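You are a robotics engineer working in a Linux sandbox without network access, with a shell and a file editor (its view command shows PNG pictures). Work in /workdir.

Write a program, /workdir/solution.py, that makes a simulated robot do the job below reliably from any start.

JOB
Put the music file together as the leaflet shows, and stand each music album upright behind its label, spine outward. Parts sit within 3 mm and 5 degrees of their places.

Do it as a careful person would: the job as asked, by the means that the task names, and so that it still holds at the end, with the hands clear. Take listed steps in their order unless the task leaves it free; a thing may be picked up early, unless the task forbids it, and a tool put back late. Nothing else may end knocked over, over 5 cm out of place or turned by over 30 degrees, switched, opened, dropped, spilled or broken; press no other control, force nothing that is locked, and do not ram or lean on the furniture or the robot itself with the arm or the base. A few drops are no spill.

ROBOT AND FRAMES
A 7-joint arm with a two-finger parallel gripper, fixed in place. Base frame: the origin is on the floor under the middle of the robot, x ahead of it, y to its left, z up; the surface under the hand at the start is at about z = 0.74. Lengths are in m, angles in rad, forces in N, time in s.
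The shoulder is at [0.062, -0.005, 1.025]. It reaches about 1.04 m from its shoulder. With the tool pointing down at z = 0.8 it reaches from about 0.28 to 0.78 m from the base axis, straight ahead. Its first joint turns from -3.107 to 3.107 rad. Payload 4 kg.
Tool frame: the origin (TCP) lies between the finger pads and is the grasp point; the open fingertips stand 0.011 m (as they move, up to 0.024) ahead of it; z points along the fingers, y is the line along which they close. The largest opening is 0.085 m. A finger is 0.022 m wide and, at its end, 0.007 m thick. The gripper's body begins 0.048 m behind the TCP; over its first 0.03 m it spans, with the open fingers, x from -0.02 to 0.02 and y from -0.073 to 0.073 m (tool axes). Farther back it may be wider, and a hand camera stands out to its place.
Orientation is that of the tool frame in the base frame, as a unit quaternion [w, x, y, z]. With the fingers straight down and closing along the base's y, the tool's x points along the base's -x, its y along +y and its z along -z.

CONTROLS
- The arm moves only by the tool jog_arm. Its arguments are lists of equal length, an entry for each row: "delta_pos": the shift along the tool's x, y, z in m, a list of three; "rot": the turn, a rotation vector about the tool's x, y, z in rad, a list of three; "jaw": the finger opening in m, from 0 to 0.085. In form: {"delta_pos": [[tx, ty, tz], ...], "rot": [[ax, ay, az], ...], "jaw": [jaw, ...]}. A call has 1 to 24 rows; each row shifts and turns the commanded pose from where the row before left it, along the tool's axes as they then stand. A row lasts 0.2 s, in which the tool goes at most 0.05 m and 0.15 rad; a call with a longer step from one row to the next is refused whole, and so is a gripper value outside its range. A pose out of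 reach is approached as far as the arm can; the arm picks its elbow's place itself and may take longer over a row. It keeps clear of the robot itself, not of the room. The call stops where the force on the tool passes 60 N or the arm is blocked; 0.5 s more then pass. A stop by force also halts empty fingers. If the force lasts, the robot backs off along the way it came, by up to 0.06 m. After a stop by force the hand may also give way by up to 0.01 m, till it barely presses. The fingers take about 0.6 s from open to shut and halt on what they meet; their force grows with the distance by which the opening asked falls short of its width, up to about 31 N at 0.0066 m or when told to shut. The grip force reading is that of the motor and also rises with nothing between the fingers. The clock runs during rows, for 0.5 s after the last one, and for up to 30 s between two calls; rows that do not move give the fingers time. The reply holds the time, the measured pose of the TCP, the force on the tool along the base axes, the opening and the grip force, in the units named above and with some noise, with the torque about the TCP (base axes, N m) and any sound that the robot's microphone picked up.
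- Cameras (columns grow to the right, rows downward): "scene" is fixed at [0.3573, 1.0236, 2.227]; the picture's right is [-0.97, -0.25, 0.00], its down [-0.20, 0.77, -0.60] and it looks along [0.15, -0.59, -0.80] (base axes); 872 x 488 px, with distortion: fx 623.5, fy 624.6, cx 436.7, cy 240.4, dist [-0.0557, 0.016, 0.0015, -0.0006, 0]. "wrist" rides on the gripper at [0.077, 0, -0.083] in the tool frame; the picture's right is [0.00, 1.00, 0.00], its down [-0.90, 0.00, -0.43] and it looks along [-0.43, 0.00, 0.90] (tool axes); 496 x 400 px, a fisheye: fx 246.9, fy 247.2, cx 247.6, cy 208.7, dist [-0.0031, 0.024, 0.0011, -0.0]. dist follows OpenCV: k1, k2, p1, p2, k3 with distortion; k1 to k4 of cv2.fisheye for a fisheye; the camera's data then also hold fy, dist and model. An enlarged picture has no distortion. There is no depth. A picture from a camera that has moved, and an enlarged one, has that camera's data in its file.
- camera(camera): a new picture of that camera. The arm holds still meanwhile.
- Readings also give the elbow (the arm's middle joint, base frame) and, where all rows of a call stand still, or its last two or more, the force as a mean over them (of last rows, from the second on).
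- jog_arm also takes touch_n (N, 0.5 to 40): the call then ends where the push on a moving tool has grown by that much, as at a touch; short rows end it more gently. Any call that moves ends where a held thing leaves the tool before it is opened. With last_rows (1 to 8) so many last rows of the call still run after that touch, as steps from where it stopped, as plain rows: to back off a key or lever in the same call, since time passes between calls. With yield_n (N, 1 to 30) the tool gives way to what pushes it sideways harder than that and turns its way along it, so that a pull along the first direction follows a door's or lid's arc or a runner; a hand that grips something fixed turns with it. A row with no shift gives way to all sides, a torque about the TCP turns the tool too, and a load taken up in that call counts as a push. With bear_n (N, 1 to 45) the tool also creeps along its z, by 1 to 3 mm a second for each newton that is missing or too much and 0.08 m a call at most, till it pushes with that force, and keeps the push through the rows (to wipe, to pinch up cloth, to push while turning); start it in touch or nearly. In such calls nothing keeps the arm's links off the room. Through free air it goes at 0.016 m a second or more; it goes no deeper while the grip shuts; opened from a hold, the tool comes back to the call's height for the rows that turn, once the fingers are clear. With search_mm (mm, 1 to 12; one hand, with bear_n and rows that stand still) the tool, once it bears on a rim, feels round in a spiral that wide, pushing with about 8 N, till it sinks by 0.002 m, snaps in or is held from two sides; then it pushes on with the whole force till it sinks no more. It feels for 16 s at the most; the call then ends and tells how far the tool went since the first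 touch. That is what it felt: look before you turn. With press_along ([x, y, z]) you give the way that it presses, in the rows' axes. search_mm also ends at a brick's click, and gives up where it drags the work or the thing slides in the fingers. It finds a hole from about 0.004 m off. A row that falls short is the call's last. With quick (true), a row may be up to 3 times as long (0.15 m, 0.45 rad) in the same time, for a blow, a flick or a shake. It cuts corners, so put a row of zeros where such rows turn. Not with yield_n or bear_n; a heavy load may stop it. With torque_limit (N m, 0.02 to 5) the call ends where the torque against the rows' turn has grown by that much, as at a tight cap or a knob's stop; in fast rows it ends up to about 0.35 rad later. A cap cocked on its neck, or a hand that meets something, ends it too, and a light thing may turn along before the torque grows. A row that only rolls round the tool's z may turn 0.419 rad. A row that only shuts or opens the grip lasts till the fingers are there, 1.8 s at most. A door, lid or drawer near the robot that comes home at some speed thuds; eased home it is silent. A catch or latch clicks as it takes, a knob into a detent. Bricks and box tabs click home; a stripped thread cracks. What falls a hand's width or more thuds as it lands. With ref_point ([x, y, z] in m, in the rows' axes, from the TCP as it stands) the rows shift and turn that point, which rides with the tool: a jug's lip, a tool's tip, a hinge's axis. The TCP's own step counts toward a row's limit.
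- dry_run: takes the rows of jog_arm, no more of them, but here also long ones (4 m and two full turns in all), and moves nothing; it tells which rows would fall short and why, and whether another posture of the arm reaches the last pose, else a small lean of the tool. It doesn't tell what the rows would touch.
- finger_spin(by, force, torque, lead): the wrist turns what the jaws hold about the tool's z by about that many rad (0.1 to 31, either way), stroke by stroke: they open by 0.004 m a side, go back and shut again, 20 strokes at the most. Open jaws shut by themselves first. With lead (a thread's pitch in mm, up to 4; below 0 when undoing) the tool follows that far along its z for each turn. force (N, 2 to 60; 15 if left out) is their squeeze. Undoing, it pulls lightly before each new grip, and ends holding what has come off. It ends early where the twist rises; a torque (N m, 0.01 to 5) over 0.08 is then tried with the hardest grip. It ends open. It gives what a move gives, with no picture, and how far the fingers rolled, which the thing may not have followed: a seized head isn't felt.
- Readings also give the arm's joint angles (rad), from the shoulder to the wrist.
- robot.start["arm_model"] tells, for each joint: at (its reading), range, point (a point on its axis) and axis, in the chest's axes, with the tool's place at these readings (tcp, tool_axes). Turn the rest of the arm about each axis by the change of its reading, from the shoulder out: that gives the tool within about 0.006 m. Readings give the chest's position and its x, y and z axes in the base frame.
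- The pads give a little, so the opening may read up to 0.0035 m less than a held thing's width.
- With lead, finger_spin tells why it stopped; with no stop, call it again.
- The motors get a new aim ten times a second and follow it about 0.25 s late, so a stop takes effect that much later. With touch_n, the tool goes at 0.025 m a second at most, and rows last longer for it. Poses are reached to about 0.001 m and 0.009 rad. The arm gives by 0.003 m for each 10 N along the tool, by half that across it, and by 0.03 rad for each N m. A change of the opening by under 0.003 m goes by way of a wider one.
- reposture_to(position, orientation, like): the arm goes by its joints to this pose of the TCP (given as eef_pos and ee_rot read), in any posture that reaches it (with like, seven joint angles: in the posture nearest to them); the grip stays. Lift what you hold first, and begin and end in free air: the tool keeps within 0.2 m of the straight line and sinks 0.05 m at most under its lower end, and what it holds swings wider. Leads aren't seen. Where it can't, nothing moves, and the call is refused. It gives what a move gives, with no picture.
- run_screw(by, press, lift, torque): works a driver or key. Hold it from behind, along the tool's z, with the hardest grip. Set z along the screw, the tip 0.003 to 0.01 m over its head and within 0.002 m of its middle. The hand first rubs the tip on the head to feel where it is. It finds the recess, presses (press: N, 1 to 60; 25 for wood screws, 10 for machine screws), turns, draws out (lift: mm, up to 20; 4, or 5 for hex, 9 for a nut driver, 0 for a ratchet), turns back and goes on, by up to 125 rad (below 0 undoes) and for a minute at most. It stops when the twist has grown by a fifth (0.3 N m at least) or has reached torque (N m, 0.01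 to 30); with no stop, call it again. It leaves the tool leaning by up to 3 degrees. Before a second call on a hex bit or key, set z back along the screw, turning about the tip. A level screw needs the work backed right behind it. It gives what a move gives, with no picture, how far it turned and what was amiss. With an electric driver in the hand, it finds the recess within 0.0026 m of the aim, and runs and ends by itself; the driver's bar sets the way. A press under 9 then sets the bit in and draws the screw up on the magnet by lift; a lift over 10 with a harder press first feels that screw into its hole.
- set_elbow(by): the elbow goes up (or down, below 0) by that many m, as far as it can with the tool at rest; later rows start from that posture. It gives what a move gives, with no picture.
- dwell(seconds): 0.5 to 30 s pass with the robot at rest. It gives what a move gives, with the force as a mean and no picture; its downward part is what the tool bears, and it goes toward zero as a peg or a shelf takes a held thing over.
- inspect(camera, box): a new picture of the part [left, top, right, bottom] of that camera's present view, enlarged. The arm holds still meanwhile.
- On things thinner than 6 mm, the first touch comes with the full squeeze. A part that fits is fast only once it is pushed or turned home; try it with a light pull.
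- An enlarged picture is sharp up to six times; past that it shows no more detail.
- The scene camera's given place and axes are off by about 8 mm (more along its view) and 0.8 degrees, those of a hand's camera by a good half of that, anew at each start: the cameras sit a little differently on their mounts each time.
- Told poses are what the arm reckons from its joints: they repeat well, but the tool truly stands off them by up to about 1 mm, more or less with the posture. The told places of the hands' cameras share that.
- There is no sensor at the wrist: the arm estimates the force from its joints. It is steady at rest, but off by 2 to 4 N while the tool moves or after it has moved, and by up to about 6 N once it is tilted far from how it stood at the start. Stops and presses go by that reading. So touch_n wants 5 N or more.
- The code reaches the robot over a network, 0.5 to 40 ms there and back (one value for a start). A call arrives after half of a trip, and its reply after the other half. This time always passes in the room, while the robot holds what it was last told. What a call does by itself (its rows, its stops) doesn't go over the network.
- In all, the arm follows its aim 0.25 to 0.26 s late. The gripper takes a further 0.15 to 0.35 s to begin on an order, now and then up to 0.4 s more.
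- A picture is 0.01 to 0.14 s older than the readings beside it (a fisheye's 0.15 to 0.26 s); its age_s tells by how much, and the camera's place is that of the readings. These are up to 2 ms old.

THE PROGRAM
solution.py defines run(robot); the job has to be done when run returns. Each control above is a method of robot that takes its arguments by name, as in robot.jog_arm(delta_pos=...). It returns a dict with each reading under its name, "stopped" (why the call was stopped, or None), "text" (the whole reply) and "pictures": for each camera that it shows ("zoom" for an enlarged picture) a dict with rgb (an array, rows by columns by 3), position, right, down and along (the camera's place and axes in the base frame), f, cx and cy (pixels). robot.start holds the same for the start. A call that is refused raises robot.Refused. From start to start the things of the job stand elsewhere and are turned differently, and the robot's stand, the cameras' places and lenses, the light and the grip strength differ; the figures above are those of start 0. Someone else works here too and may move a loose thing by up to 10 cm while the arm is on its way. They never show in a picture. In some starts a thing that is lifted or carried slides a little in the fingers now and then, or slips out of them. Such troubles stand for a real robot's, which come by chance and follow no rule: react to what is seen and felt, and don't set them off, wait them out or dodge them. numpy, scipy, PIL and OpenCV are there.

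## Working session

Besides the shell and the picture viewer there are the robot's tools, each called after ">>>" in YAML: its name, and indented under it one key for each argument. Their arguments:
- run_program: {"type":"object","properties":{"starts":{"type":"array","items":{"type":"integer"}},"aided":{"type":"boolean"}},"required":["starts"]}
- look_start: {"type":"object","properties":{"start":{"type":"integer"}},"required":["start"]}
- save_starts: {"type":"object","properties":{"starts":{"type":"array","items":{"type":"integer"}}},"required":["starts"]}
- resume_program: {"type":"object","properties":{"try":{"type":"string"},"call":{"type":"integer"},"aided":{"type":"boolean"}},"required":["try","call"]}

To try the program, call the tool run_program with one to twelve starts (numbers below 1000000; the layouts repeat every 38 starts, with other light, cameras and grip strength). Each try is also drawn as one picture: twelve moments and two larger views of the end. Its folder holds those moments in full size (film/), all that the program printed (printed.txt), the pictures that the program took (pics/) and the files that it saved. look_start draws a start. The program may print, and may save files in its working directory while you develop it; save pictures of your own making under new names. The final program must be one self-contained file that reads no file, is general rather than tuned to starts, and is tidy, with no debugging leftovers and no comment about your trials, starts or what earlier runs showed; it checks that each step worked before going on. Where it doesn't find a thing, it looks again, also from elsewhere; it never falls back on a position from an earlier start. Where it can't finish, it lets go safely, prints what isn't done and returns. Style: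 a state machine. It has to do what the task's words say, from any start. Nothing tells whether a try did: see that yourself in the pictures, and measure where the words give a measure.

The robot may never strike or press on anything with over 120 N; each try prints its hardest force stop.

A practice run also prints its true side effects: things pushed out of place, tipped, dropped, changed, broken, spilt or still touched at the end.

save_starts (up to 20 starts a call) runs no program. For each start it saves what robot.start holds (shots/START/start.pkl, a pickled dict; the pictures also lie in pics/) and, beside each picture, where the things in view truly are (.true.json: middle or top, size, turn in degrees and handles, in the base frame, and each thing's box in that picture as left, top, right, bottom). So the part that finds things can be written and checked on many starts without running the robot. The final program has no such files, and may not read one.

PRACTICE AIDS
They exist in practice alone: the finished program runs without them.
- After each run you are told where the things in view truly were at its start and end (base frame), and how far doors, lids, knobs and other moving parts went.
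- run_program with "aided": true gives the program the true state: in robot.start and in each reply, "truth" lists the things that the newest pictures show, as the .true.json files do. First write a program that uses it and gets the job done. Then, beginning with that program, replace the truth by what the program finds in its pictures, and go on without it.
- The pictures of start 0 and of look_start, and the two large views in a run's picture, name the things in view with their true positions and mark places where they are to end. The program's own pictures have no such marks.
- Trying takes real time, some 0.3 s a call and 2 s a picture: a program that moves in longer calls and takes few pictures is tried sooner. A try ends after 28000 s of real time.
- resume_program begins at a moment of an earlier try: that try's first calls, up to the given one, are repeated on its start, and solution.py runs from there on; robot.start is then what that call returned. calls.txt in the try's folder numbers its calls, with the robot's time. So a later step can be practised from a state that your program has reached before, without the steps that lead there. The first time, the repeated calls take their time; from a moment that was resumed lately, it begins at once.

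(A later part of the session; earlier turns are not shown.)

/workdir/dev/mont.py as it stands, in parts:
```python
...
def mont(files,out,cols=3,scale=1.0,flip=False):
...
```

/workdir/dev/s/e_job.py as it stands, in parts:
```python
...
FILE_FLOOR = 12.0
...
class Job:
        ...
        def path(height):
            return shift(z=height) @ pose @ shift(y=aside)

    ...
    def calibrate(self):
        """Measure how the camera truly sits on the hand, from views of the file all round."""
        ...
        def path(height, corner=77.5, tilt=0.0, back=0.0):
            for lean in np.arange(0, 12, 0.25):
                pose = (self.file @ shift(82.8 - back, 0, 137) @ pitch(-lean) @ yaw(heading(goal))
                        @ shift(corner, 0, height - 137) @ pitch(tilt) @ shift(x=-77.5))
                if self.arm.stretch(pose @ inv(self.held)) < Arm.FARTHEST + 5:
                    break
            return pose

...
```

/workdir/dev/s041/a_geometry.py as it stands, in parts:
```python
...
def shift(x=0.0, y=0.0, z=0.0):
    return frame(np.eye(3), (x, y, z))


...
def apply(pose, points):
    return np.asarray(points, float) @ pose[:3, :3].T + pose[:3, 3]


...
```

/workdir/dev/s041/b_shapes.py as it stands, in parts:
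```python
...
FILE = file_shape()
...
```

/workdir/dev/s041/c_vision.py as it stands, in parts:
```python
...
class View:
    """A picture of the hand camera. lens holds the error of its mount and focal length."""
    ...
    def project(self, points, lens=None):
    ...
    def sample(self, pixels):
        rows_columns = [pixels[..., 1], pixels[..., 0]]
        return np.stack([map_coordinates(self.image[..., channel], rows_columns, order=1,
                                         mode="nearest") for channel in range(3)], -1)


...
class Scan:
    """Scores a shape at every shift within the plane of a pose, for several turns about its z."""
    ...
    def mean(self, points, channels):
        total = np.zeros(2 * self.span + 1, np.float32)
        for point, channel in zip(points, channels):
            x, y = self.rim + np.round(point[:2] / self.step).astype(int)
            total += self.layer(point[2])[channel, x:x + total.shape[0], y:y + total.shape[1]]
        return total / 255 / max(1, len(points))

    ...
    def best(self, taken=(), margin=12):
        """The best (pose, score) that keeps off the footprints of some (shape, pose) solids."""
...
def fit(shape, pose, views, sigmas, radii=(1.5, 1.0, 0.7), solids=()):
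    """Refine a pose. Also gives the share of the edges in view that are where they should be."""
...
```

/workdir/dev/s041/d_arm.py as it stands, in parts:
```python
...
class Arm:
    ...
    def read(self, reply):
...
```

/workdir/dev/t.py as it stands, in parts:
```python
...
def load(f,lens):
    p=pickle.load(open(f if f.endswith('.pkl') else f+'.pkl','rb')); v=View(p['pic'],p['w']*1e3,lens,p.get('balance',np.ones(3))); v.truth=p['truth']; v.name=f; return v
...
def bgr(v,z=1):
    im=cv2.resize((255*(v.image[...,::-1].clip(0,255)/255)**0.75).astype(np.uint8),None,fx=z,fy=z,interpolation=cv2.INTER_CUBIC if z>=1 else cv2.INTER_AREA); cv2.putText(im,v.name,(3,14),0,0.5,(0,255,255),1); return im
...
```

>>> run_program:
  starts: [123,124,125,126,127,128,129,130,131,132,133,134]

```text
start 123: the program ran to its end; ended at 1461 s after 956 calls; force stops 0; side effects: none; picture: runs/042_start123/film.png
truly, at the start (base frame, m): mirror panel middle [0.535, 0.288, 0.833], turned 0.0 degrees; file divider middle [0.535, 0.249, 0.815], turned -90.0 degrees; file divider middle [0.535, 0.209, 0.815], turned -90.0 degrees; file divider middle [0.535, 0.169, 0.815], turned -90.0 degrees; file divider middle [0.535, 0.129, 0.815], turned -90.0 degrees; file label middle [0.37, 0.162, 0.784], turned -90.0 degrees; music album middle [0.505, -0.315, 0.827], turned -90.0 degrees; file label middle [0.37, 0.306, 0.784], turned -90.0 degrees; music album middle [0.505, -0.407, 0.827], turned -90.0 degrees; file label middle [0.37, 0.114, 0.784], turned -90.0 degrees; music album middle [0.505, -0.269, 0.827], turned -90.0 degrees; file label middle [0.37, 0.258, 0.784], turned -90.0 degrees; music album middle [0.505, -0.361, 0.827], turned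 -90.0 degrees; file label middle [0.37, 0.21, 0.784], turned -90.0 degrees; music album middle [0.505, -0.223, 0.827], turned -90.0 degrees; book block middle [0.505, -0.315, 0.772], turned -90.0 degrees
truly, at the end (base frame, m): mirror panel middle [0.606, -0.05, 0.839], turned -90.0 degrees; file divider middle [0.524, -0.002, 0.821], turned -90.0 degrees; file divider middle [0.524, -0.098, 0.821], turned -90.0 degrees; file divider middle [0.524, -0.034, 0.821], turned -90.0 degrees; file divider middle [0.524, -0.066, 0.821], turned -90.0 degrees; file label middle [0.438, 0.014, 0.826], turned -90.0 degrees; music album middle [0.525, 0.013, 0.864], turned -90.0 degrees; file label middle [0.439, -0.019, 0.826], turned -90.0 degrees; music album middle [0.526, -0.018, 0.864], turned -90.0 degrees; file label middle [0.439, -0.05, 0.826], turned -90.0 degrees; music album middle [0.526, -0.051, 0.864], turned -90.0 degrees; file label middle [0.439, -0.082, 0.826], turned -90.0 degrees; music album middle [0.525, -0.083, 0.864], turned -90.0 degrees; file label middle [0.439, -0.114, 0.826], turned -90.0 degrees; music album middle [0.524, -0.113, 0.864], turned -90.0 degrees; music file middle [0.524, -0.05, 0.818], turned -90.0 degrees
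grasp (blue label): the part left the fingers
insert (purple label): it does not go into its slot
grasp (yellow album): the part left the fingers
check (yellow album): it does not sit in its place
check (red album): it does not sit in its place
check (green album): it does not sit in its place
grasp (purple album): the part left the fingers
pick_up_board (purple album): the part left the fingers
search_board (purple album): it does not show on the mat
locate (purple album): it is not where it was
The music file is complete.

start 124: the program ran to its end; ended at 1302 s after 855 calls; force stops 0; side effects: none; picture: runs/042_start124/film.png
truly, at the start (base frame, m): mirror panel middle [0.635, 0.338, 0.833], turned 0.0 degrees; file divider middle [0.635, 0.298, 0.815], turned -90.0 degrees; file divider middle [0.635, 0.258, 0.815], turned -90.0 degrees; file divider middle [0.635, 0.218, 0.815], turned -90.0 degrees; file divider middle [0.635, 0.178, 0.815], turned -90.0 degrees; file label middle [0.47, 0.212, 0.784], turned -90.0 degrees; music album middle [0.605, -0.265, 0.827], turned -90.0 degrees; file label middle [0.47, 0.356, 0.784], turned -90.0 degrees; music album middle [0.605, -0.357, 0.827], turned -90.0 degrees; file label middle [0.47, 0.164, 0.784], turned -90.0 degrees; music album middle [0.605, -0.219, 0.827], turned -90.0 degrees; file label middle [0.47, 0.308, 0.784], turned -90.0 degrees; music album middle [0.605, -0.311, 0.827], turned -90.0 degrees; file label middle [0.47, 0.26, 0.784], turned -90.0 degrees; music album middle [0.605, -0.173, 0.827], turned -90.0 degrees; book block middle [0.605, -0.265, 0.772], turned -90.0 degrees
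truly, at the end (base frame, m): mirror panel middle [0.707, 0.0, 0.839], turned 90.0 degrees; file divider middle [0.625, 0.048, 0.821], turned -90.0 degrees; file divider middle [0.625, -0.048, 0.821], turned -90.0 degrees; file divider middle [0.626, 0.016, 0.821], turned -90.0 degrees; file divider middle [0.626, -0.016, 0.821], turned -90.0 degrees; file label middle [0.539, 0.064, 0.826], turned -91.0 degrees; music album middle [0.626, 0.063, 0.864], turned -90.0 degrees; file label middle [0.539, 0.032, 0.826], turned -90.0 degrees; music album middle [0.625, 0.031, 0.864], turned -90.0 degrees; file label middle [0.539, 0.0, 0.826], turned -90.0 degrees; music album middle [0.626, 0.0, 0.864], turned -90.0 degrees; file label middle [0.539, -0.032, 0.826], turned -90.0 degrees; music album middle [0.625, -0.033, 0.864], turned -90.0 degrees; file label middle [0.539, -0.064, 0.826], turned -90.0 degrees; music album middle [0.624, -0.065, 0.864], turned -90.0 degrees; music file middle [0.624, 0.0, 0.818], turned -90.0 degrees
carry (pink divider): the part left the fingers
insert (pink divider): the file has moved
insert (pink divider): the file has moved
grasp (blue album): it has slid too far in the fingers
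The music file is complete.

start 125: the program ran to its end; ended at 1166 s after 770 calls; force stops 0; side effects: none; picture: runs/042_start125/film.png
truly, at the start (base frame, m): mirror panel middle [0.585, 0.438, 0.833], turned 0.0 degrees; file divider middle [0.585, 0.398, 0.815], turned -90.0 degrees; file divider middle [0.585, 0.358, 0.815], turned -90.0 degrees; file divider middle [0.585, 0.318, 0.815], turned -90.0 degrees; file divider middle [0.585, 0.278, 0.815], turned -90.0 degrees; file label middle [0.42, 0.312, 0.784], turned -90.0 degrees; music album middle [0.555, -0.165, 0.827], turned -90.0 degrees; file label middle [0.42, 0.456, 0.784], turned -90.0 degrees; music album middle [0.555, -0.257, 0.827], turned -90.0 degrees; file label middle [0.42, 0.264, 0.784], turned -90.0 degrees; music album middle [0.555, -0.119, 0.827], turned -90.0 degrees; file label middle [0.42, 0.408, 0.784], turned -90.0 degrees; music album middle [0.555, -0.211, 0.827], turned -90.0 degrees; file label middle [0.42, 0.36, 0.784], turned -90.0 degrees; music album middle [0.555, -0.073, 0.827], turned -90.0 degrees; label strip middle [0.42, 0.36, 0.757], turned 0.0 degrees
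truly, at the end (base frame, m): mirror panel middle [0.657, 0.099, 0.839], turned 90.0 degrees; file divider middle [0.574, 0.148, 0.821], turned -90.0 degrees; file divider middle [0.574, 0.051, 0.821], turned -90.0 degrees; file divider middle [0.576, 0.084, 0.821], turned -90.0 degrees; file divider middle [0.575, 0.116, 0.821], turned -90.0 degrees; file label middle [0.489, 0.164, 0.826], turned -90.0 degrees; music album middle [0.576, 0.164, 0.864], turned -90.0 degrees; file label middle [0.489, 0.132, 0.826], turned -90.0 degrees; music album middle [0.576, 0.131, 0.864], turned -90.0 degrees; file label middle [0.489, 0.1, 0.826], turned -90.0 degrees; music album middle [0.575, 0.1, 0.864], turned -90.0 degrees; file label middle [0.489, 0.068, 0.826], turned -90.0 degrees; music album middle [0.576, 0.068, 0.864], turned -90.0 degrees; file label middle [0.489, 0.036, 0.826], turned -90.0 degrees; music album middle [0.576, 0.036, 0.864], turned -90.0 degrees; music file middle [0.574, 0.1, 0.818], turned -90.0 degrees
The music file is complete.

start 126: the program ran to its end; ended at 1170 s after 778 calls; force stops 0; side effects: none; picture: runs/042_start126/film.png
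truly, at the start (base frame, m): mirror panel middle [0.685, 0.338, 0.833], turned 0.0 degrees; file divider middle [0.685, 0.298, 0.815], turned -90.0 degrees; file divider middle [0.685, 0.258, 0.815], turned -90.0 degrees; file divider middle [0.685, 0.218, 0.815], turned -90.0 degrees; file divider middle [0.685, 0.178, 0.815], turned -90.0 degrees; file label middle [0.52, 0.212, 0.784], turned -90.0 degrees; music album middle [0.655, -0.265, 0.827], turned -90.0 degrees; file label middle [0.52, 0.356, 0.784], turned -90.0 degrees; music album middle [0.655, -0.357, 0.827], turned -90.0 degrees; file label middle [0.52, 0.164, 0.784], turned -90.0 degrees; music album middle [0.655, -0.219, 0.827], turned -90.0 degrees; file label middle [0.52, 0.308, 0.784], turned -90.0 degrees; music album middle [0.655, -0.311, 0.827], turned -90.0 degrees; file label middle [0.52, 0.26, 0.784], turned -90.0 degrees; music album middle [0.655, -0.173, 0.827], turned -90.0 degrees; label strip middle [0.52, 0.26, 0.757], turned 0.0 degrees
truly, at the end (base frame, m): mirror panel middle [0.721, 0.0, 0.839], turned 90.0 degrees; file divider middle [0.639, 0.048, 0.821], turned -90.0 degrees; file divider middle [0.64, -0.048, 0.821], turned -90.0 degrees; file divider middle [0.639, 0.016, 0.821], turned -90.0 degrees; file divider middle [0.639, -0.016, 0.821], turned -90.0 degrees; file label middle [0.554, 0.064, 0.826], turned -90.0 degrees; music album middle [0.641, 0.064, 0.864], turned -90.0 degrees; file label middle [0.554, 0.032, 0.826], turned -90.0 degrees; music album middle [0.641, 0.031, 0.864], turned -90.0 degrees; file label middle [0.554, 0.0, 0.826], turned -90.0 degrees; music album middle [0.641, 0.0, 0.864], turned -90.0 degrees; file label middle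 [0.554, -0.033, 0.826], turned -90.0 degrees; music album middle [0.64, -0.032, 0.864], turned -90.0 degrees; file label middle [0.554, -0.065, 0.826], turned -90.0 degrees; music album middle [0.641, -0.064, 0.864], turned -90.0 degrees; music file middle [0.639, 0.0, 0.818], turned -90.0 degrees
The music file is complete.

start 127: the program ran to its end; ended at 1167 s after 769 calls; force stops 0; side effects: none; picture: runs/042_start127/film.png
truly, at the start (base frame, m): mirror panel middle [0.585, 0.388, 0.833], turned 0.0 degrees; file divider middle [0.585, 0.348, 0.815], turned -90.0 degrees; file divider middle [0.585, 0.308, 0.815], turned -90.0 degrees; file divider middle [0.585, 0.268, 0.815], turned -90.0 degrees; file divider middle [0.585, 0.228, 0.815], turned -90.0 degrees; file label middle [0.42, 0.262, 0.784], turned -90.0 degrees; music album middle [0.555, -0.215, 0.827], turned -90.0 degrees; file label middle [0.42, 0.406, 0.784], turned -90.0 degrees; music album middle [0.555, -0.307, 0.827], turned -90.0 degrees; file label middle [0.42, 0.214, 0.784], turned -90.0 degrees; music album middle [0.555, -0.169, 0.827], turned -90.0 degrees; file label middle [0.42, 0.358, 0.784], turned -90.0 degrees; music album middle [0.555, -0.261, 0.827], turned -90.0 degrees; file label middle [0.42, 0.31, 0.784], turned -90.0 degrees; music album middle [0.555, -0.123, 0.827], turned -90.0 degrees; music file middle [0.574, 0.05, 0.818], turned -90.0 degrees
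truly, at the end (base frame, m): mirror panel middle [0.657, 0.05, 0.839], turned 90.0 degrees; file divider middle [0.575, 0.098, 0.821], turned -90.0 degrees; file divider middle [0.576, 0.002, 0.821], turned -90.0 degrees; file divider middle [0.575, 0.034, 0.821], turned -90.0 degrees; file divider middle [0.575, 0.066, 0.821], turned -90.0 degrees; file label middle [0.489, 0.114, 0.826], turned -90.0 degrees; music album middle [0.576, 0.115, 0.864], turned -90.0 degrees; file label middle [0.489, 0.082, 0.826], turned -90.0 degrees; music album middle [0.575, 0.081, 0.864], turned -90.0 degrees; file label middle [0.489, 0.05, 0.826], turned -90.0 degrees; music album middle [0.576, 0.05, 0.864], turned -90.0 degrees; file label middle [0.489, 0.018, 0.826], turned -90.0 degrees; music album middle [0.576, 0.018, 0.864], turned -90.0 degrees; file label middle [0.49, -0.014, 0.826], turned -90.0 degrees; music album middle [0.575, -0.014, 0.864], turned -90.0 degrees; music file middle [0.574, 0.05, 0.818], turned -90.0 degrees
The music file is complete.

start 128: the program ran to its end; ended at 1188 s after 814 calls; force stops 0; side effects: none; picture: runs/042_start128/film.png
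truly, at the start (base frame, m): mirror panel middle [0.685, 0.238, 0.833], turned 0.0 degrees; file divider middle [0.685, 0.198, 0.815], turned -90.0 degrees; file divider middle [0.685, 0.158, 0.815], turned -90.0 degrees; file divider middle [0.685, 0.118, 0.815], turned -90.0 degrees; file divider middle [0.685, 0.078, 0.815], turned -90.0 degrees; file label middle [0.52, 0.112, 0.784], turned -90.0 degrees; music album middle [0.655, -0.365, 0.827], turned -90.0 degrees; file label middle [0.52, 0.256, 0.784], turned -90.0 degrees; music album middle [0.655, -0.457, 0.827], turned -90.0 degrees; file label middle [0.52, 0.064, 0.784], turned -90.0 degrees; music album middle [0.655, -0.319, 0.827], turned -90.0 degrees; file label middle [0.52, 0.208, 0.784], turned -90.0 degrees; music album middle [0.655, -0.411, 0.827], turned -90.0 degrees; file label middle [0.52, 0.16, 0.784], turned -90.0 degrees; music album middle [0.655, -0.273, 0.827], turned -90.0 degrees; music file middle [0.674, -0.1, 0.818], turned -90.0 degrees
truly, at the end (base frame, m): mirror panel middle [0.724, -0.1, 0.839], turned -90.0 degrees; file divider middle [0.643, -0.084, 0.821], turned -90.0 degrees; file divider middle [0.643, -0.148, 0.821], turned -90.0 degrees; file divider middle [0.643, -0.116, 0.821], turned -90.0 degrees; file divider middle [0.643, -0.052, 0.821], turned -90.0 degrees; file label middle [0.556, -0.036, 0.826], turned -90.0 degrees; music album middle [0.642, -0.036, 0.864], turned -90.0 degrees; file label middle [0.556, -0.068, 0.826], turned -90.0 degrees; music album middle [0.643, -0.068, 0.864], turned -90.0 degrees; file label middle [0.557, -0.1, 0.826], turned -90.0 degrees; music album middle [0.642, -0.101, 0.864], turned -90.0 degrees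; file label middle [0.556, -0.132, 0.826], turned -90.0 degrees; music album middle [0.642, -0.133, 0.864], turned -90.0 degrees; file label middle [0.556, -0.165, 0.826], turned -90.0 degrees; music album middle [0.643, -0.164, 0.864], turned -90.0 degrees; music file middle [0.641, -0.1, 0.818], turned -90.0 degrees
grasp (red label): it has slid too far in the fingers
grasp (red album): it has slid too far in the fingers
The music file is complete.

start 129: the program ran to its end; ended at 1192 s after 772 calls; force stops 0; side effects: none; picture: runs/042_start129/film.png
truly, at the start (base frame, m): mirror panel middle [0.585, 0.388, 0.833], turned 0.0 degrees; file divider middle [0.585, 0.348, 0.815], turned -90.0 degrees; file divider middle [0.585, 0.308, 0.815], turned -90.0 degrees; file divider middle [0.585, 0.268, 0.815], turned -90.0 degrees; file divider middle [0.585, 0.228, 0.815], turned -90.0 degrees; file label middle [0.42, 0.262, 0.784], turned -90.0 degrees; music album middle [0.555, -0.215, 0.827], turned -90.0 degrees; file label middle [0.42, 0.406, 0.784], turned -90.0 degrees; music album middle [0.555, -0.307, 0.827], turned -90.0 degrees; file label middle [0.42, 0.214, 0.784], turned -90.0 degrees; music album middle [0.555, -0.169, 0.827], turned -90.0 degrees; file label middle [0.42, 0.358, 0.784], turned -90.0 degrees; music album middle [0.555, -0.261, 0.827], turned -90.0 degrees; file label middle [0.42, 0.31, 0.784], turned -90.0 degrees; music album middle [0.555, -0.123, 0.827], turned -90.0 degrees; music file middle [0.574, 0.05, 0.818], turned -90.0 degrees
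truly, at the end (base frame, m): mirror panel middle [0.656, 0.051, 0.839], turned 90.0 degrees; file divider middle [0.574, 0.098, 0.821], turned -90.0 degrees; file divider middle [0.574, 0.035, 0.821], turned -90.0 degrees; file divider middle [0.575, 0.003, 0.821], turned -90.0 degrees; file divider middle [0.574, 0.067, 0.821], turned -90.0 degrees; file label middle [0.489, 0.114, 0.826], turned -90.0 degrees; music album middle [0.576, 0.113, 0.864], turned -90.0 degrees; file label middle [0.489, 0.082, 0.826], turned -90.0 degrees; music album middle [0.574, 0.081, 0.864], turned -90.0 degrees; file label middle [0.489, 0.05, 0.826], turned -89.0 degrees; music album middle [0.576, 0.048, 0.864], turned -90.0 degrees; file label middle [0.489, 0.018, 0.826], turned -90.0 degrees; music album middle [0.574, 0.019, 0.864], turned -90.0 degrees; file label middle [0.489, -0.014, 0.826], turned -90.0 degrees; music album middle [0.575, -0.015, 0.864], turned -90.0 degrees; music file middle [0.574, 0.05, 0.818], turned -90.0 degrees
The music file is complete.

start 130: the program ran to its end; ended at 1144 s after 769 calls; force stops 0; side effects: none; picture: runs/042_start130/film.png
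truly, at the start (base frame, m): mirror panel middle [0.585, 0.388, 0.833], turned 0.0 degrees; file divider middle [0.585, 0.348, 0.815], turned -90.0 degrees; file divider middle [0.585, 0.308, 0.815], turned -90.0 degrees; file divider middle [0.585, 0.268, 0.815], turned -90.0 degrees; file divider middle [0.585, 0.228, 0.815], turned -90.0 degrees; file label middle [0.42, 0.262, 0.784], turned -90.0 degrees; music album middle [0.555, -0.215, 0.827], turned -90.0 degrees; file label middle [0.42, 0.406, 0.784], turned -90.0 degrees; music album middle [0.555, -0.307, 0.827], turned -90.0 degrees; file label middle [0.42, 0.214, 0.784], turned -90.0 degrees; music album middle [0.555, -0.169, 0.827], turned -90.0 degrees; file label middle [0.42, 0.358, 0.784], turned -90.0 degrees; music album middle [0.555, -0.261, 0.827], turned -90.0 degrees; file label middle [0.42, 0.31, 0.784], turned -90.0 degrees; music album middle [0.555, -0.123, 0.827], turned -90.0 degrees; music file middle [0.574, 0.05, 0.818], turned -90.0 degrees
truly, at the end (base frame, m): mirror panel middle [0.657, 0.05, 0.839], turned 90.0 degrees; file divider middle [0.575, 0.098, 0.821], turned -90.0 degrees; file divider middle [0.576, 0.034, 0.821], turned -90.0 degrees; file divider middle [0.576, 0.002, 0.821], turned -90.0 degrees; file divider middle [0.576, 0.066, 0.821], turned -90.0 degrees; file label middle [0.489, 0.114, 0.826], turned -90.0 degrees; music album middle [0.576, 0.115, 0.864], turned -90.0 degrees; file label middle [0.489, 0.082, 0.826], turned -90.0 degrees; music album middle [0.576, 0.081, 0.864], turned -90.0 degrees; file label middle [0.489, 0.05, 0.826], turned -90.0 degrees; music album middle [0.575, 0.049, 0.864], turned -90.0 degrees; file label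 middle [0.489, 0.018, 0.826], turned -90.0 degrees; music album middle [0.575, 0.016, 0.864], turned -90.0 degrees; file label middle [0.489, -0.014, 0.826], turned -90.0 degrees; music album middle [0.577, -0.014, 0.864], turned -90.0 degrees; music file middle [0.574, 0.05, 0.818], turned -90.0 degrees
The music file is complete.

start 131: the program ran to its end; ended at 1199 s after 818 calls; force stops 0; side effects: none; picture: runs/042_start131/film.png
truly, at the start (base frame, m): mirror panel middle [0.535, 0.288, 0.833], turned 0.0 degrees; file divider middle [0.535, 0.248, 0.815], turned -90.0 degrees; file divider middle [0.535, 0.208, 0.815], turned -90.0 degrees; file divider middle [0.535, 0.168, 0.815], turned -90.0 degrees; file divider middle [0.535, 0.128, 0.815], turned -90.0 degrees; file label middle [0.37, 0.162, 0.784], turned -90.0 degrees; music album middle [0.505, -0.315, 0.827], turned -90.0 degrees; file label middle [0.37, 0.306, 0.784], turned -90.0 degrees; music album middle [0.505, -0.407, 0.827], turned -90.0 degrees; file label middle [0.37, 0.114, 0.784], turned -90.0 degrees; music album middle [0.505, -0.269, 0.827], turned -90.0 degrees; file label middle [0.37, 0.258, 0.784], turned -90.0 degrees; music album middle [0.505, -0.361, 0.827], turned -90.0 degrees; file label middle [0.37, 0.21, 0.784], turned -90.0 degrees; music album middle [0.505, -0.223, 0.827], turned -90.0 degrees; book block middle [0.505, -0.315, 0.772], turned -90.0 degrees
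truly, at the end (base frame, m): mirror panel middle [0.608, -0.05, 0.839], turned -90.0 degrees; file divider middle [0.526, -0.002, 0.821], turned -90.0 degrees; file divider middle [0.527, -0.098, 0.821], turned -90.0 degrees; file divider middle [0.527, -0.034, 0.821], turned -90.0 degrees; file label middle [0.44, 0.014, 0.826], turned -91.0 degrees; music album middle [0.526, 0.014, 0.864], turned -90.0 degrees; file label middle [0.44, -0.018, 0.826], turned -90.0 degrees; music album middle [0.527, -0.017, 0.864], turned -90.0 degrees; file label middle [0.44, -0.05, 0.826], turned -90.0 degrees; music album middle [0.525, -0.051, 0.864], turned -90.0 degrees; file label middle [0.44, -0.082, 0.826], turned -90.0 degrees; music album middle [0.528, -0.083, 0.864], turned -90.0 degrees; file label middle [0.44, -0.114, 0.826], turned -90.0 degrees; music album middle [0.526, -0.115, 0.864], turned -90.0 degrees; music file middle [0.525, -0.05, 0.818], turned -90.0 degrees; music project board middle [0.485, -0.05, 0.743], turned -90.0 degrees
check (red album): it does not sit in its place
review: the file does not show
review: the file does not show
Not done: yellow album, purple album, red album, blue album

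start 132: the program ran to its end; ended at 1158 s after 781 calls; force stops 0; side effects: none; picture: runs/042_start132/film.png
truly, at the start (base frame, m): mirror panel middle [0.685, 0.288, 0.833], turned 0.0 degrees; file divider middle [0.685, 0.248, 0.815], turned -90.0 degrees; file divider middle [0.685, 0.208, 0.815], turned -90.0 degrees; file divider middle [0.685, 0.168, 0.815], turned -90.0 degrees; file divider middle [0.685, 0.128, 0.815], turned -90.0 degrees; file label middle [0.52, 0.162, 0.784], turned -90.0 degrees; music album middle [0.655, -0.315, 0.827], turned -90.0 degrees; file label middle [0.52, 0.306, 0.784], turned -90.0 degrees; music album middle [0.655, -0.407, 0.827], turned -90.0 degrees; file label middle [0.52, 0.114, 0.784], turned -90.0 degrees; music album middle [0.655, -0.269, 0.827], turned -90.0 degrees; file label middle [0.52, 0.258, 0.784], turned -90.0 degrees; music album middle [0.655, -0.361, 0.827], turned -90.0 degrees; file label middle [0.52, 0.21, 0.784], turned -90.0 degrees; music album middle [0.655, -0.223, 0.827], turned -90.0 degrees; music file middle [0.674, -0.05, 0.818], turned -90.0 degrees
truly, at the end (base frame, m): mirror panel middle [0.722, -0.051, 0.839], turned -90.0 degrees; file divider middle [0.641, -0.003, 0.821], turned -90.0 degrees; file divider middle [0.64, -0.098, 0.821], turned -90.0 degrees; file divider middle [0.64, -0.034, 0.821], turned -90.0 degrees; file divider middle [0.64, -0.067, 0.821], turned -90.0 degrees; file label middle [0.555, 0.013, 0.826], turned -90.0 degrees; music album middle [0.641, 0.013, 0.864], turned -90.0 degrees; file label middle [0.555, -0.018, 0.826], turned -91.0 degrees; music album middle [0.64, -0.018, 0.864], turned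 -90.0 degrees; file label middle [0.554, -0.051, 0.826], turned -90.0 degrees; music album middle [0.64, -0.051, 0.864], turned -90.0 degrees; file label middle [0.554, -0.083, 0.826], turned -90.0 degrees; music album middle [0.641, -0.083, 0.864], turned -90.0 degrees; file label middle [0.553, -0.115, 0.826], turned -90.0 degrees; music album middle [0.642, -0.116, 0.864], turned -90.0 degrees; music file middle [0.639, -0.051, 0.818], turned -90.0 degrees
The music file is complete.

start 133: the program ran to its end; ended at 1725 s after 1074 calls; force stops 0; side effects: none; picture: runs/042_start133/film.png
truly, at the start (base frame, m): mirror panel middle [0.535, 0.388, 0.833], turned 0.0 degrees; file divider middle [0.535, 0.348, 0.815], turned -90.0 degrees; file divider middle [0.535, 0.308, 0.815], turned -90.0 degrees; file divider middle [0.535, 0.268, 0.815], turned -90.0 degrees; file divider middle [0.535, 0.228, 0.815], turned -90.0 degrees; file label middle [0.37, 0.262, 0.784], turned -90.0 degrees; music album middle [0.505, -0.215, 0.827], turned -90.0 degrees; file label middle [0.37, 0.406, 0.784], turned -90.0 degrees; music album middle [0.505, -0.307, 0.827], turned -90.0 degrees; file label middle [0.37, 0.214, 0.784], turned -90.0 degrees; music album middle [0.505, -0.169, 0.827], turned -90.0 degrees; file label middle [0.37, 0.358, 0.784], turned -90.0 degrees; music album middle [0.505, -0.261, 0.827], turned -90.0 degrees; file label middle [0.37, 0.31, 0.784], turned -90.0 degrees; music album middle [0.505, -0.123, 0.827], turned -90.0 degrees; music file middle [0.524, 0.05, 0.818], turned -90.0 degrees
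truly, at the end (base frame, m): mirror panel middle [0.542, 0.387, 0.83], turned -54.0 degrees; file divider middle [0.537, 0.344, 0.815], turned -91.0 degrees; file divider middle [0.536, 0.305, 0.815], turned -91.0 degrees; file divider middle [0.536, 0.267, 0.815], turned -91.0 degrees; file divider middle [0.535, 0.226, 0.815], turned -91.0 degrees; file label middle [0.371, 0.262, 0.784], turned -90.0 degrees; music album middle [0.506, -0.215, 0.827], turned -90.0 degrees; file label middle [0.371, 0.406, 0.784], turned -90.0 degrees; music album middle [0.506, -0.307, 0.827], turned -90.0 degrees; file label middle [0.371, 0.214, 0.784], turned -90.0 degrees; music album middle [0.506, -0.169, 0.827], turned -90.0 degrees; file label middle [0.371, 0.358, 0.784], turned -90.0 degrees; music album middle [0.506, -0.261, 0.827], turned -90.0 degrees; file label middle [0.371, 0.31, 0.784], turned -90.0 degrees; music album middle [0.506, -0.123, 0.827], turned -90.0 degrees; panel block middle [0.536, 0.307, 0.762], turned -91.0 degrees
carry (copper mirror panel): the part left the fingers
stand_fallen (copper mirror panel): the part left the fingers
insert (copper mirror panel): it does not go into its second rail
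insert (copper mirror panel): it does not go into its second rail
insert (copper mirror panel): it does not go into its second rail
insert (copper mirror panel): it does not go into its second rail
insert (copper mirror panel): stopped in row 3: the force on the tool changed by as much as was asked; the commanded pose now lies on the row's line, as far along as the tool got
put_back (copper mirror panel): it does not go into its holder
insert (copper mirror panel): it does not go into its second rail
insert (copper mirror panel): it does not go into its second rail
insert (copper mirror panel): it does not go into its second rail
insert (copper mirror panel): it does not go into its second rail
insert (copper mirror panel): it does not go into its second rail
insert (copper mirror panel): it does not go into its second rail
insert (copper mirror panel): it does not go into its slot
Not done: copper mirror panel, pink divider, pink divider, pink divider, pink divider, green label, yellow label, purple label, red label, blue label, green album, yellow album, purple album, red album, blue album

start 134: the program ran to its end; ended at 1151 s after 782 calls; force stops 0; side effects: none; picture: runs/042_start134/film.png
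truly, at the start (base frame, m): mirror panel middle [0.685, 0.288, 0.833], turned 0.0 degrees; file divider middle [0.685, 0.248, 0.815], turned -90.0 degrees; file divider middle [0.685, 0.208, 0.815], turned -90.0 degrees; file divider middle [0.685, 0.168, 0.815], turned -90.0 degrees; file divider middle [0.685, 0.128, 0.815], turned -90.0 degrees; file label middle [0.52, 0.162, 0.784], turned -90.0 degrees; music album middle [0.655, -0.315, 0.827], turned -90.0 degrees; file label middle [0.52, 0.306, 0.784], turned -90.0 degrees; music album middle [0.655, -0.407, 0.827], turned -90.0 degrees; file label middle [0.52, 0.114, 0.784], turned -90.0 degrees; music album middle [0.655, -0.269, 0.827], turned -90.0 degrees; file label middle [0.52, 0.258, 0.784], turned -90.0 degrees; music album middle [0.655, -0.361, 0.827], turned -90.0 degrees; file label middle [0.52, 0.21, 0.784], turned -90.0 degrees; music album middle [0.655, -0.223, 0.827], turned -90.0 degrees; book block middle [0.655, -0.315, 0.772], turned -90.0 degrees
truly, at the end (base frame, m): mirror panel middle [0.721, -0.05, 0.839], turned -90.0 degrees; file divider middle [0.64, -0.002, 0.821], turned -90.0 degrees; file divider middle [0.64, -0.098, 0.821], turned -90.0 degrees; file divider middle [0.64, -0.065, 0.821], turned -90.0 degrees; file divider middle [0.639, -0.034, 0.821], turned -90.0 degrees; file label middle [0.554, 0.014, 0.826], turned -90.0 degrees; music album middle [0.642, 0.014, 0.864], turned -91.0 degrees; file label middle [0.554, -0.018, 0.826], turned -90.0 degrees; music album middle [0.641, -0.019, 0.864], turned -90.0 degrees; file label middle [0.554, -0.05, 0.826], turned -90.0 degrees; music album middle [0.64, -0.051, 0.864], turned -90.0 degrees;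 file label middle [0.554, -0.082, 0.826], turned -90.0 degrees; music album middle [0.641, -0.083, 0.864], turned -90.0 degrees; file label middle [0.554, -0.114, 0.826], turned -90.0 degrees; music album middle [0.641, -0.112, 0.864], turned -90.0 degrees; music file middle [0.639, -0.05, 0.818], turned -90.0 degrees
The music file is complete.
```

View /workdir/runs/042_start133/film.png

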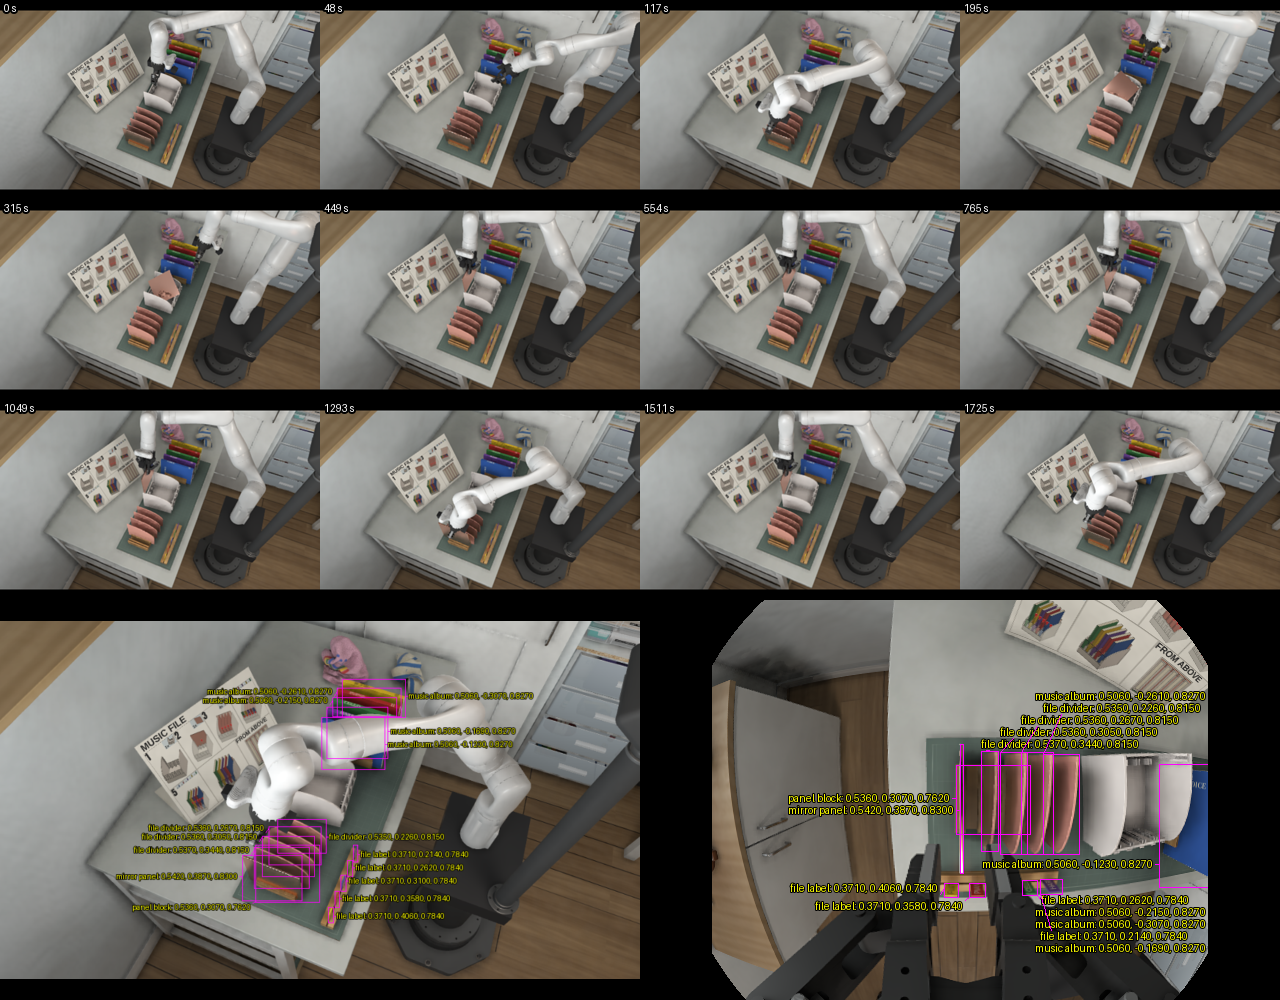

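```bash
cd /workdir; ls runs/042_start133 runs/042_start133/pics | head -30; ls runs/042_start133/pics | wc -l; sed -n 1,3p runs/042_start133/calls.txt | cut -c1-300; grep -n -v jog_arm runs/042_start133/calls.txt | sed -n 30,130p | cut -c1-60 | paste - - - 
```

```text
runs/042_start133:
calls.txt
film
film.png
pics
printed.txt
solution.py

runs/042_start133/pics:
000_scene.json
000_scene.png
000_wrist.json
000_wrist.png
005_wrist.json
005_wrist.png
008_wrist.json
008_wrist.png
012_wrist.json
012_wrist.png
016_zoom.json
016_zoom.png
021_zoom.json
021_zoom.png
026_zoom.json
026_zoom.png
031_zoom.json
031_zoom.png
036_zoom.json
036_zoom.png
041_zoom.json
636
1 1.2 s jog_arm
2 9.3 s reposture_to
3 10.4 s jog_arm
51:51 91.7 s inspect	52:52 91.7 s inspect	53:53 93.2 s reposture_to
55:55 94.4 s inspect	56:56 94.4 s inspect	57:57 117.2 s reposture_to
59:59 118.9 s inspect	61:61 120.3 s inspect	64:64 125.2 s inspect
66:66 127.2 s inspect	71:71 143.2 s reposture_to	73:73 145.3 s inspect
74:74 147.8 s reposture_to	76:76 149.0 s inspect	77:77 151.3 s reposture_to
79:79 152.5 s inspect	80:80 155.0 s reposture_to	82:82 156.2 s inspect
83:83 179.0 s reposture_to	85:85 180.1 s inspect	86:86 183.3 s reposture_to
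88:88 184.5 s inspect	89:89 195.1 s reposture_to	91:91 196.2 s inspect
92:92 214.2 s reposture_to	94:94 215.4 s inspect	95:95 244.1 s reposture_to
103:103 263.6 s reposture_to	105:105 265.6 s inspect	106:106 268.0 s reposture_to
108:108 269.2 s inspect	109:109 271.6 s reposture_to	111:111 272.7 s inspect
112:112 275.4 s reposture_to	114:114 276.5 s inspect	115:115 298.9 s reposture_to
117:117 300.0 s inspect	118:118 303.2 s reposture_to	120:120 304.4 s inspect
121:121 314.8 s reposture_to	123:123 316.0 s inspect	124:124 333.7 s reposture_to
126:126 334.9 s inspect	127:127 363.7 s reposture_to	134:134 378.8 s reposture_to
135:135 382.1 s reposture_to	144:144 398.3 s reposture_to	146:146 399.4 s inspect
148:148 400.9 s inspect	151:151 405.7 s inspect	153:153 407.7 s inspect
157:157 415.2 s inspect	158:158 415.3 s inspect	160:160 416.7 s inspect
161:161 416.8 s inspect	173:173 430.1 s inspect	176:176 434.1 s inspect
178:178 437.3 s inspect	180:180 441.1 s inspect	182:182 444.2 s inspect
187:187 451.6 s inspect	191:191 456.7 s inspect	193:193 459.9 s inspect
195:195 463.7 s inspect	197:197 466.8 s inspect	203:203 475.4 s inspect
205:205 478.2 s inspect	207:207 481.4 s inspect	209:209 485.2 s inspect
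211:211 488.2 s inspect	215:215 496.5 s inspect	222:222 508.0 s reposture_to
224:224 509.1 s inspect	226:226 510.6 s inspect	229:229 515.7 s inspect
231:231 517.7 s inspect	235:235 525.2 s inspect	236:236 525.4 s inspect
238:238 526.8 s inspect	239:239 526.9 s inspect	252:252 541.5 s inspect
254:254 544.3 s inspect	256:256 547.3 s inspect	258:258 551.1 s inspect
260:260 554.1 s inspect	266:266 562.7 s inspect	268:268 565.5 s inspect
270:270 568.7 s inspect	272:272 572.5 s inspect	274:274 575.6 s inspect
279:279 583.0 s inspect	281:281 585.8 s inspect	283:283 589.0 s inspect
286:286 594.0 s inspect	288:288 597.0 s inspect	292:292 605.3 s inspect
304:304 625.6 s reposture_to	306:306 626.8 s inspect	308:308 628.2 s inspect
311:311 633.1 s inspect	313:313 635.1 s inspect	
```

```bash
cd /workdir; cat dev/mont.py; tail -75 runs/042_start131/calls.txt | cut -c1-40 | paste - - - - -; cat runs/042_start131/pics/$(ls runs/042_start131/pics | grep json | tail -1); cat > dev/r.py <<'EOF'
exec(open('/workdir/dev/t.py').read())
import json
def P(run,n,lens=np.zeros(7),w=20,balance=np.ones(3)):
    f=glob.glob(f'runs/{run}/pics/{n:03d}_[zw]*.json')[0]; d=json.load(open(f))
    d['rgb']=cv2.imread(f[:-4]+'png')[...,::-1]
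    v=View(d,w,lens,balance); v.name=f'{run[-3:]} c{n}'; return v
def numbers(run): return sorted({int(os.path.basename(f).split('_')[0]) for f in glob.glob(f'runs/{run}/pics/*.json')})
def cal(run,file):
    ns=numbers(run)[4:10]; lens=np.zeros(7); views,poses=[],[]
    for n in ns:
        v=P(run,n,lens,85)
        scans=[Scan(FILE,file@shift(z=dz),[v],(15,15),np.arange(-3,4,1.5),1.25) for dz in (-10,-5,0,5,10)]
        g,_=max((s.best() for s in scans),key=lambda f:f[1]); p,su=fit(FILE,g,[v],(5,5,5,1,1,2),radii=(2,1.5,1,1))
        if su>.5: views.append(v); poses.append(p)
    F,su=calibrate(views,poses,lens)
    white=np.median([v.sample(v.project(apply(F,(x,y,FILE_FLOOR))[None]))[0] for v in views for x in (-20,20) for y in (-25,25)],0)
    return F,lens,white.mean()/white
EOF
python3 - <<'EOF'
exec(open('/workdir/dev/r.py').read())
run='042_start131'; ns=numbers(run)
mont([bgr(P(run,n),0.6) for n in ns[-35:][::1][-30:]],'pics/a.png',6)
EOF
```

```text
import sys,cv2,numpy as np
def mont(files,out,cols=3,scale=1.0,flip=False):
    ims=[]
    for f in files:
        im=cv2.imread(f) if isinstance(f,str) else f
        if scale!=1: im=cv2.resize(im,None,fx=scale,fy=scale,interpolation=cv2.INTER_CUBIC if scale>1 else cv2.INTER_AREA)
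        im=im.copy()
        if isinstance(f,str): cv2.putText(im,f.split('/')[-1][:-4],(3,14),0,0.5,(0,255,255),1)
        ims.append(im)
    H=max(i.shape[0] for i in ims);W=max(i.shape[1] for i in ims)
    rows=(len(ims)+cols-1)//cols
    M=np.zeros((rows*H,cols*W,3),np.uint8)
    for k,i in enumerate(ims): M[k//cols*H:k//cols*H+i.shape[0],k%cols*W:k%cols*W+i.shape[1]]=i
    cv2.imwrite(out,M)
if __name__=='__main__':
    d,out,cols,scale=sys.argv[1:5]
    mont([f'{d}/{n}'+('' if n.endswith('.png') else '.png') for n in sys.argv[5:]],'/workdir/pics/'+out+'.png',int(cols),float(scale))
744 1095.1 s jog_arm	745 1097.4 s jog_arm	746 1098.5 s jog_arm	747 1099.6 s jog_arm	748 1103.8 s jog_arm
749 1105.9 s jog_arm	750 1107.1 s reposture_to	751 1112.6 s reposture_to	752 1115.5 s reposture_to	753 1118.7 s reposture_to
754 1119.8 s jog_arm	755 1119.8 s inspect	756 1121.2 s jog_arm	757 1121.2 s inspect	758 1124.0 s jog_arm
759 1125.1 s jog_arm	760 1127.6 s jog_arm	761 1127.6 s inspect	762 1131.1 s jog_arm	763 1132.7 s jog_arm
764 1134.2 s jog_arm	765 1134.2 s inspect	766 1134.8 s inspect	767 1136.2 s jog_arm	768 1138.1 s jog_arm
769 1144.4 s jog_arm	770 1147.3 s jog_arm	771 1148.4 s jog_arm	772 1149.5 s jog_arm	773 1150.4 s jog_arm
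774 1152.3 s jog_arm	775 1152.3 s inspect	776 1153.9 s jog_arm	777 1153.9 s inspect	778 1156.6 s jog_arm
779 1156.6 s inspect	780 1158.2 s jog_arm	781 1158.2 s inspect	782 1162.5 s reposture_to	783 1163.9 s jog_arm
784 1163.9 s inspect	785 1165.2 s jog_arm	786 1165.2 s inspect	787 1166.2 s jog_arm	788 1167.7 s jog_arm
789 1167.7 s inspect	790 1169.3 s jog_arm	791 1169.3 s inspect	792 1170.5 s camera	793 1172.8 s jog_arm
794 1172.8 s inspect	795 1174.4 s jog_arm	796 1174.4 s inspect	797 1175.6 s camera	798 1177.9 s jog_arm
799 1177.9 s inspect	800 1179.5 s jog_arm	801 1179.5 s inspect	802 1183.8 s reposture_to	803 1184.9 s jog_arm
804 1184.9 s inspect	805 1186.2 s jog_arm	806 1186.3 s inspect	807 1187.2 s jog_arm	808 1188.3 s reposture_to
809 1189.5 s jog_arm	810 1189.5 s inspect	811 1190.8 s jog_arm	812 1190.8 s inspect	813 1191.9 s jog_arm
814 1193.5 s jog_arm	815 1193.5 s inspect	816 1195.1 s jog_arm	817 1195.1 s inspect	818 1198.6 s jog_arm
{"position": [0.4901, 0.0059, 1.1779], "right": [0.0009, -1.0, -0.0009], "down": [-0.9754, -0.0007, -0.2205], "along": [0.2205, 0.0011, -0.9754], "f": 627.6, "cx": 123.1, "cy": 169.0, "age_s": 0.232}
```

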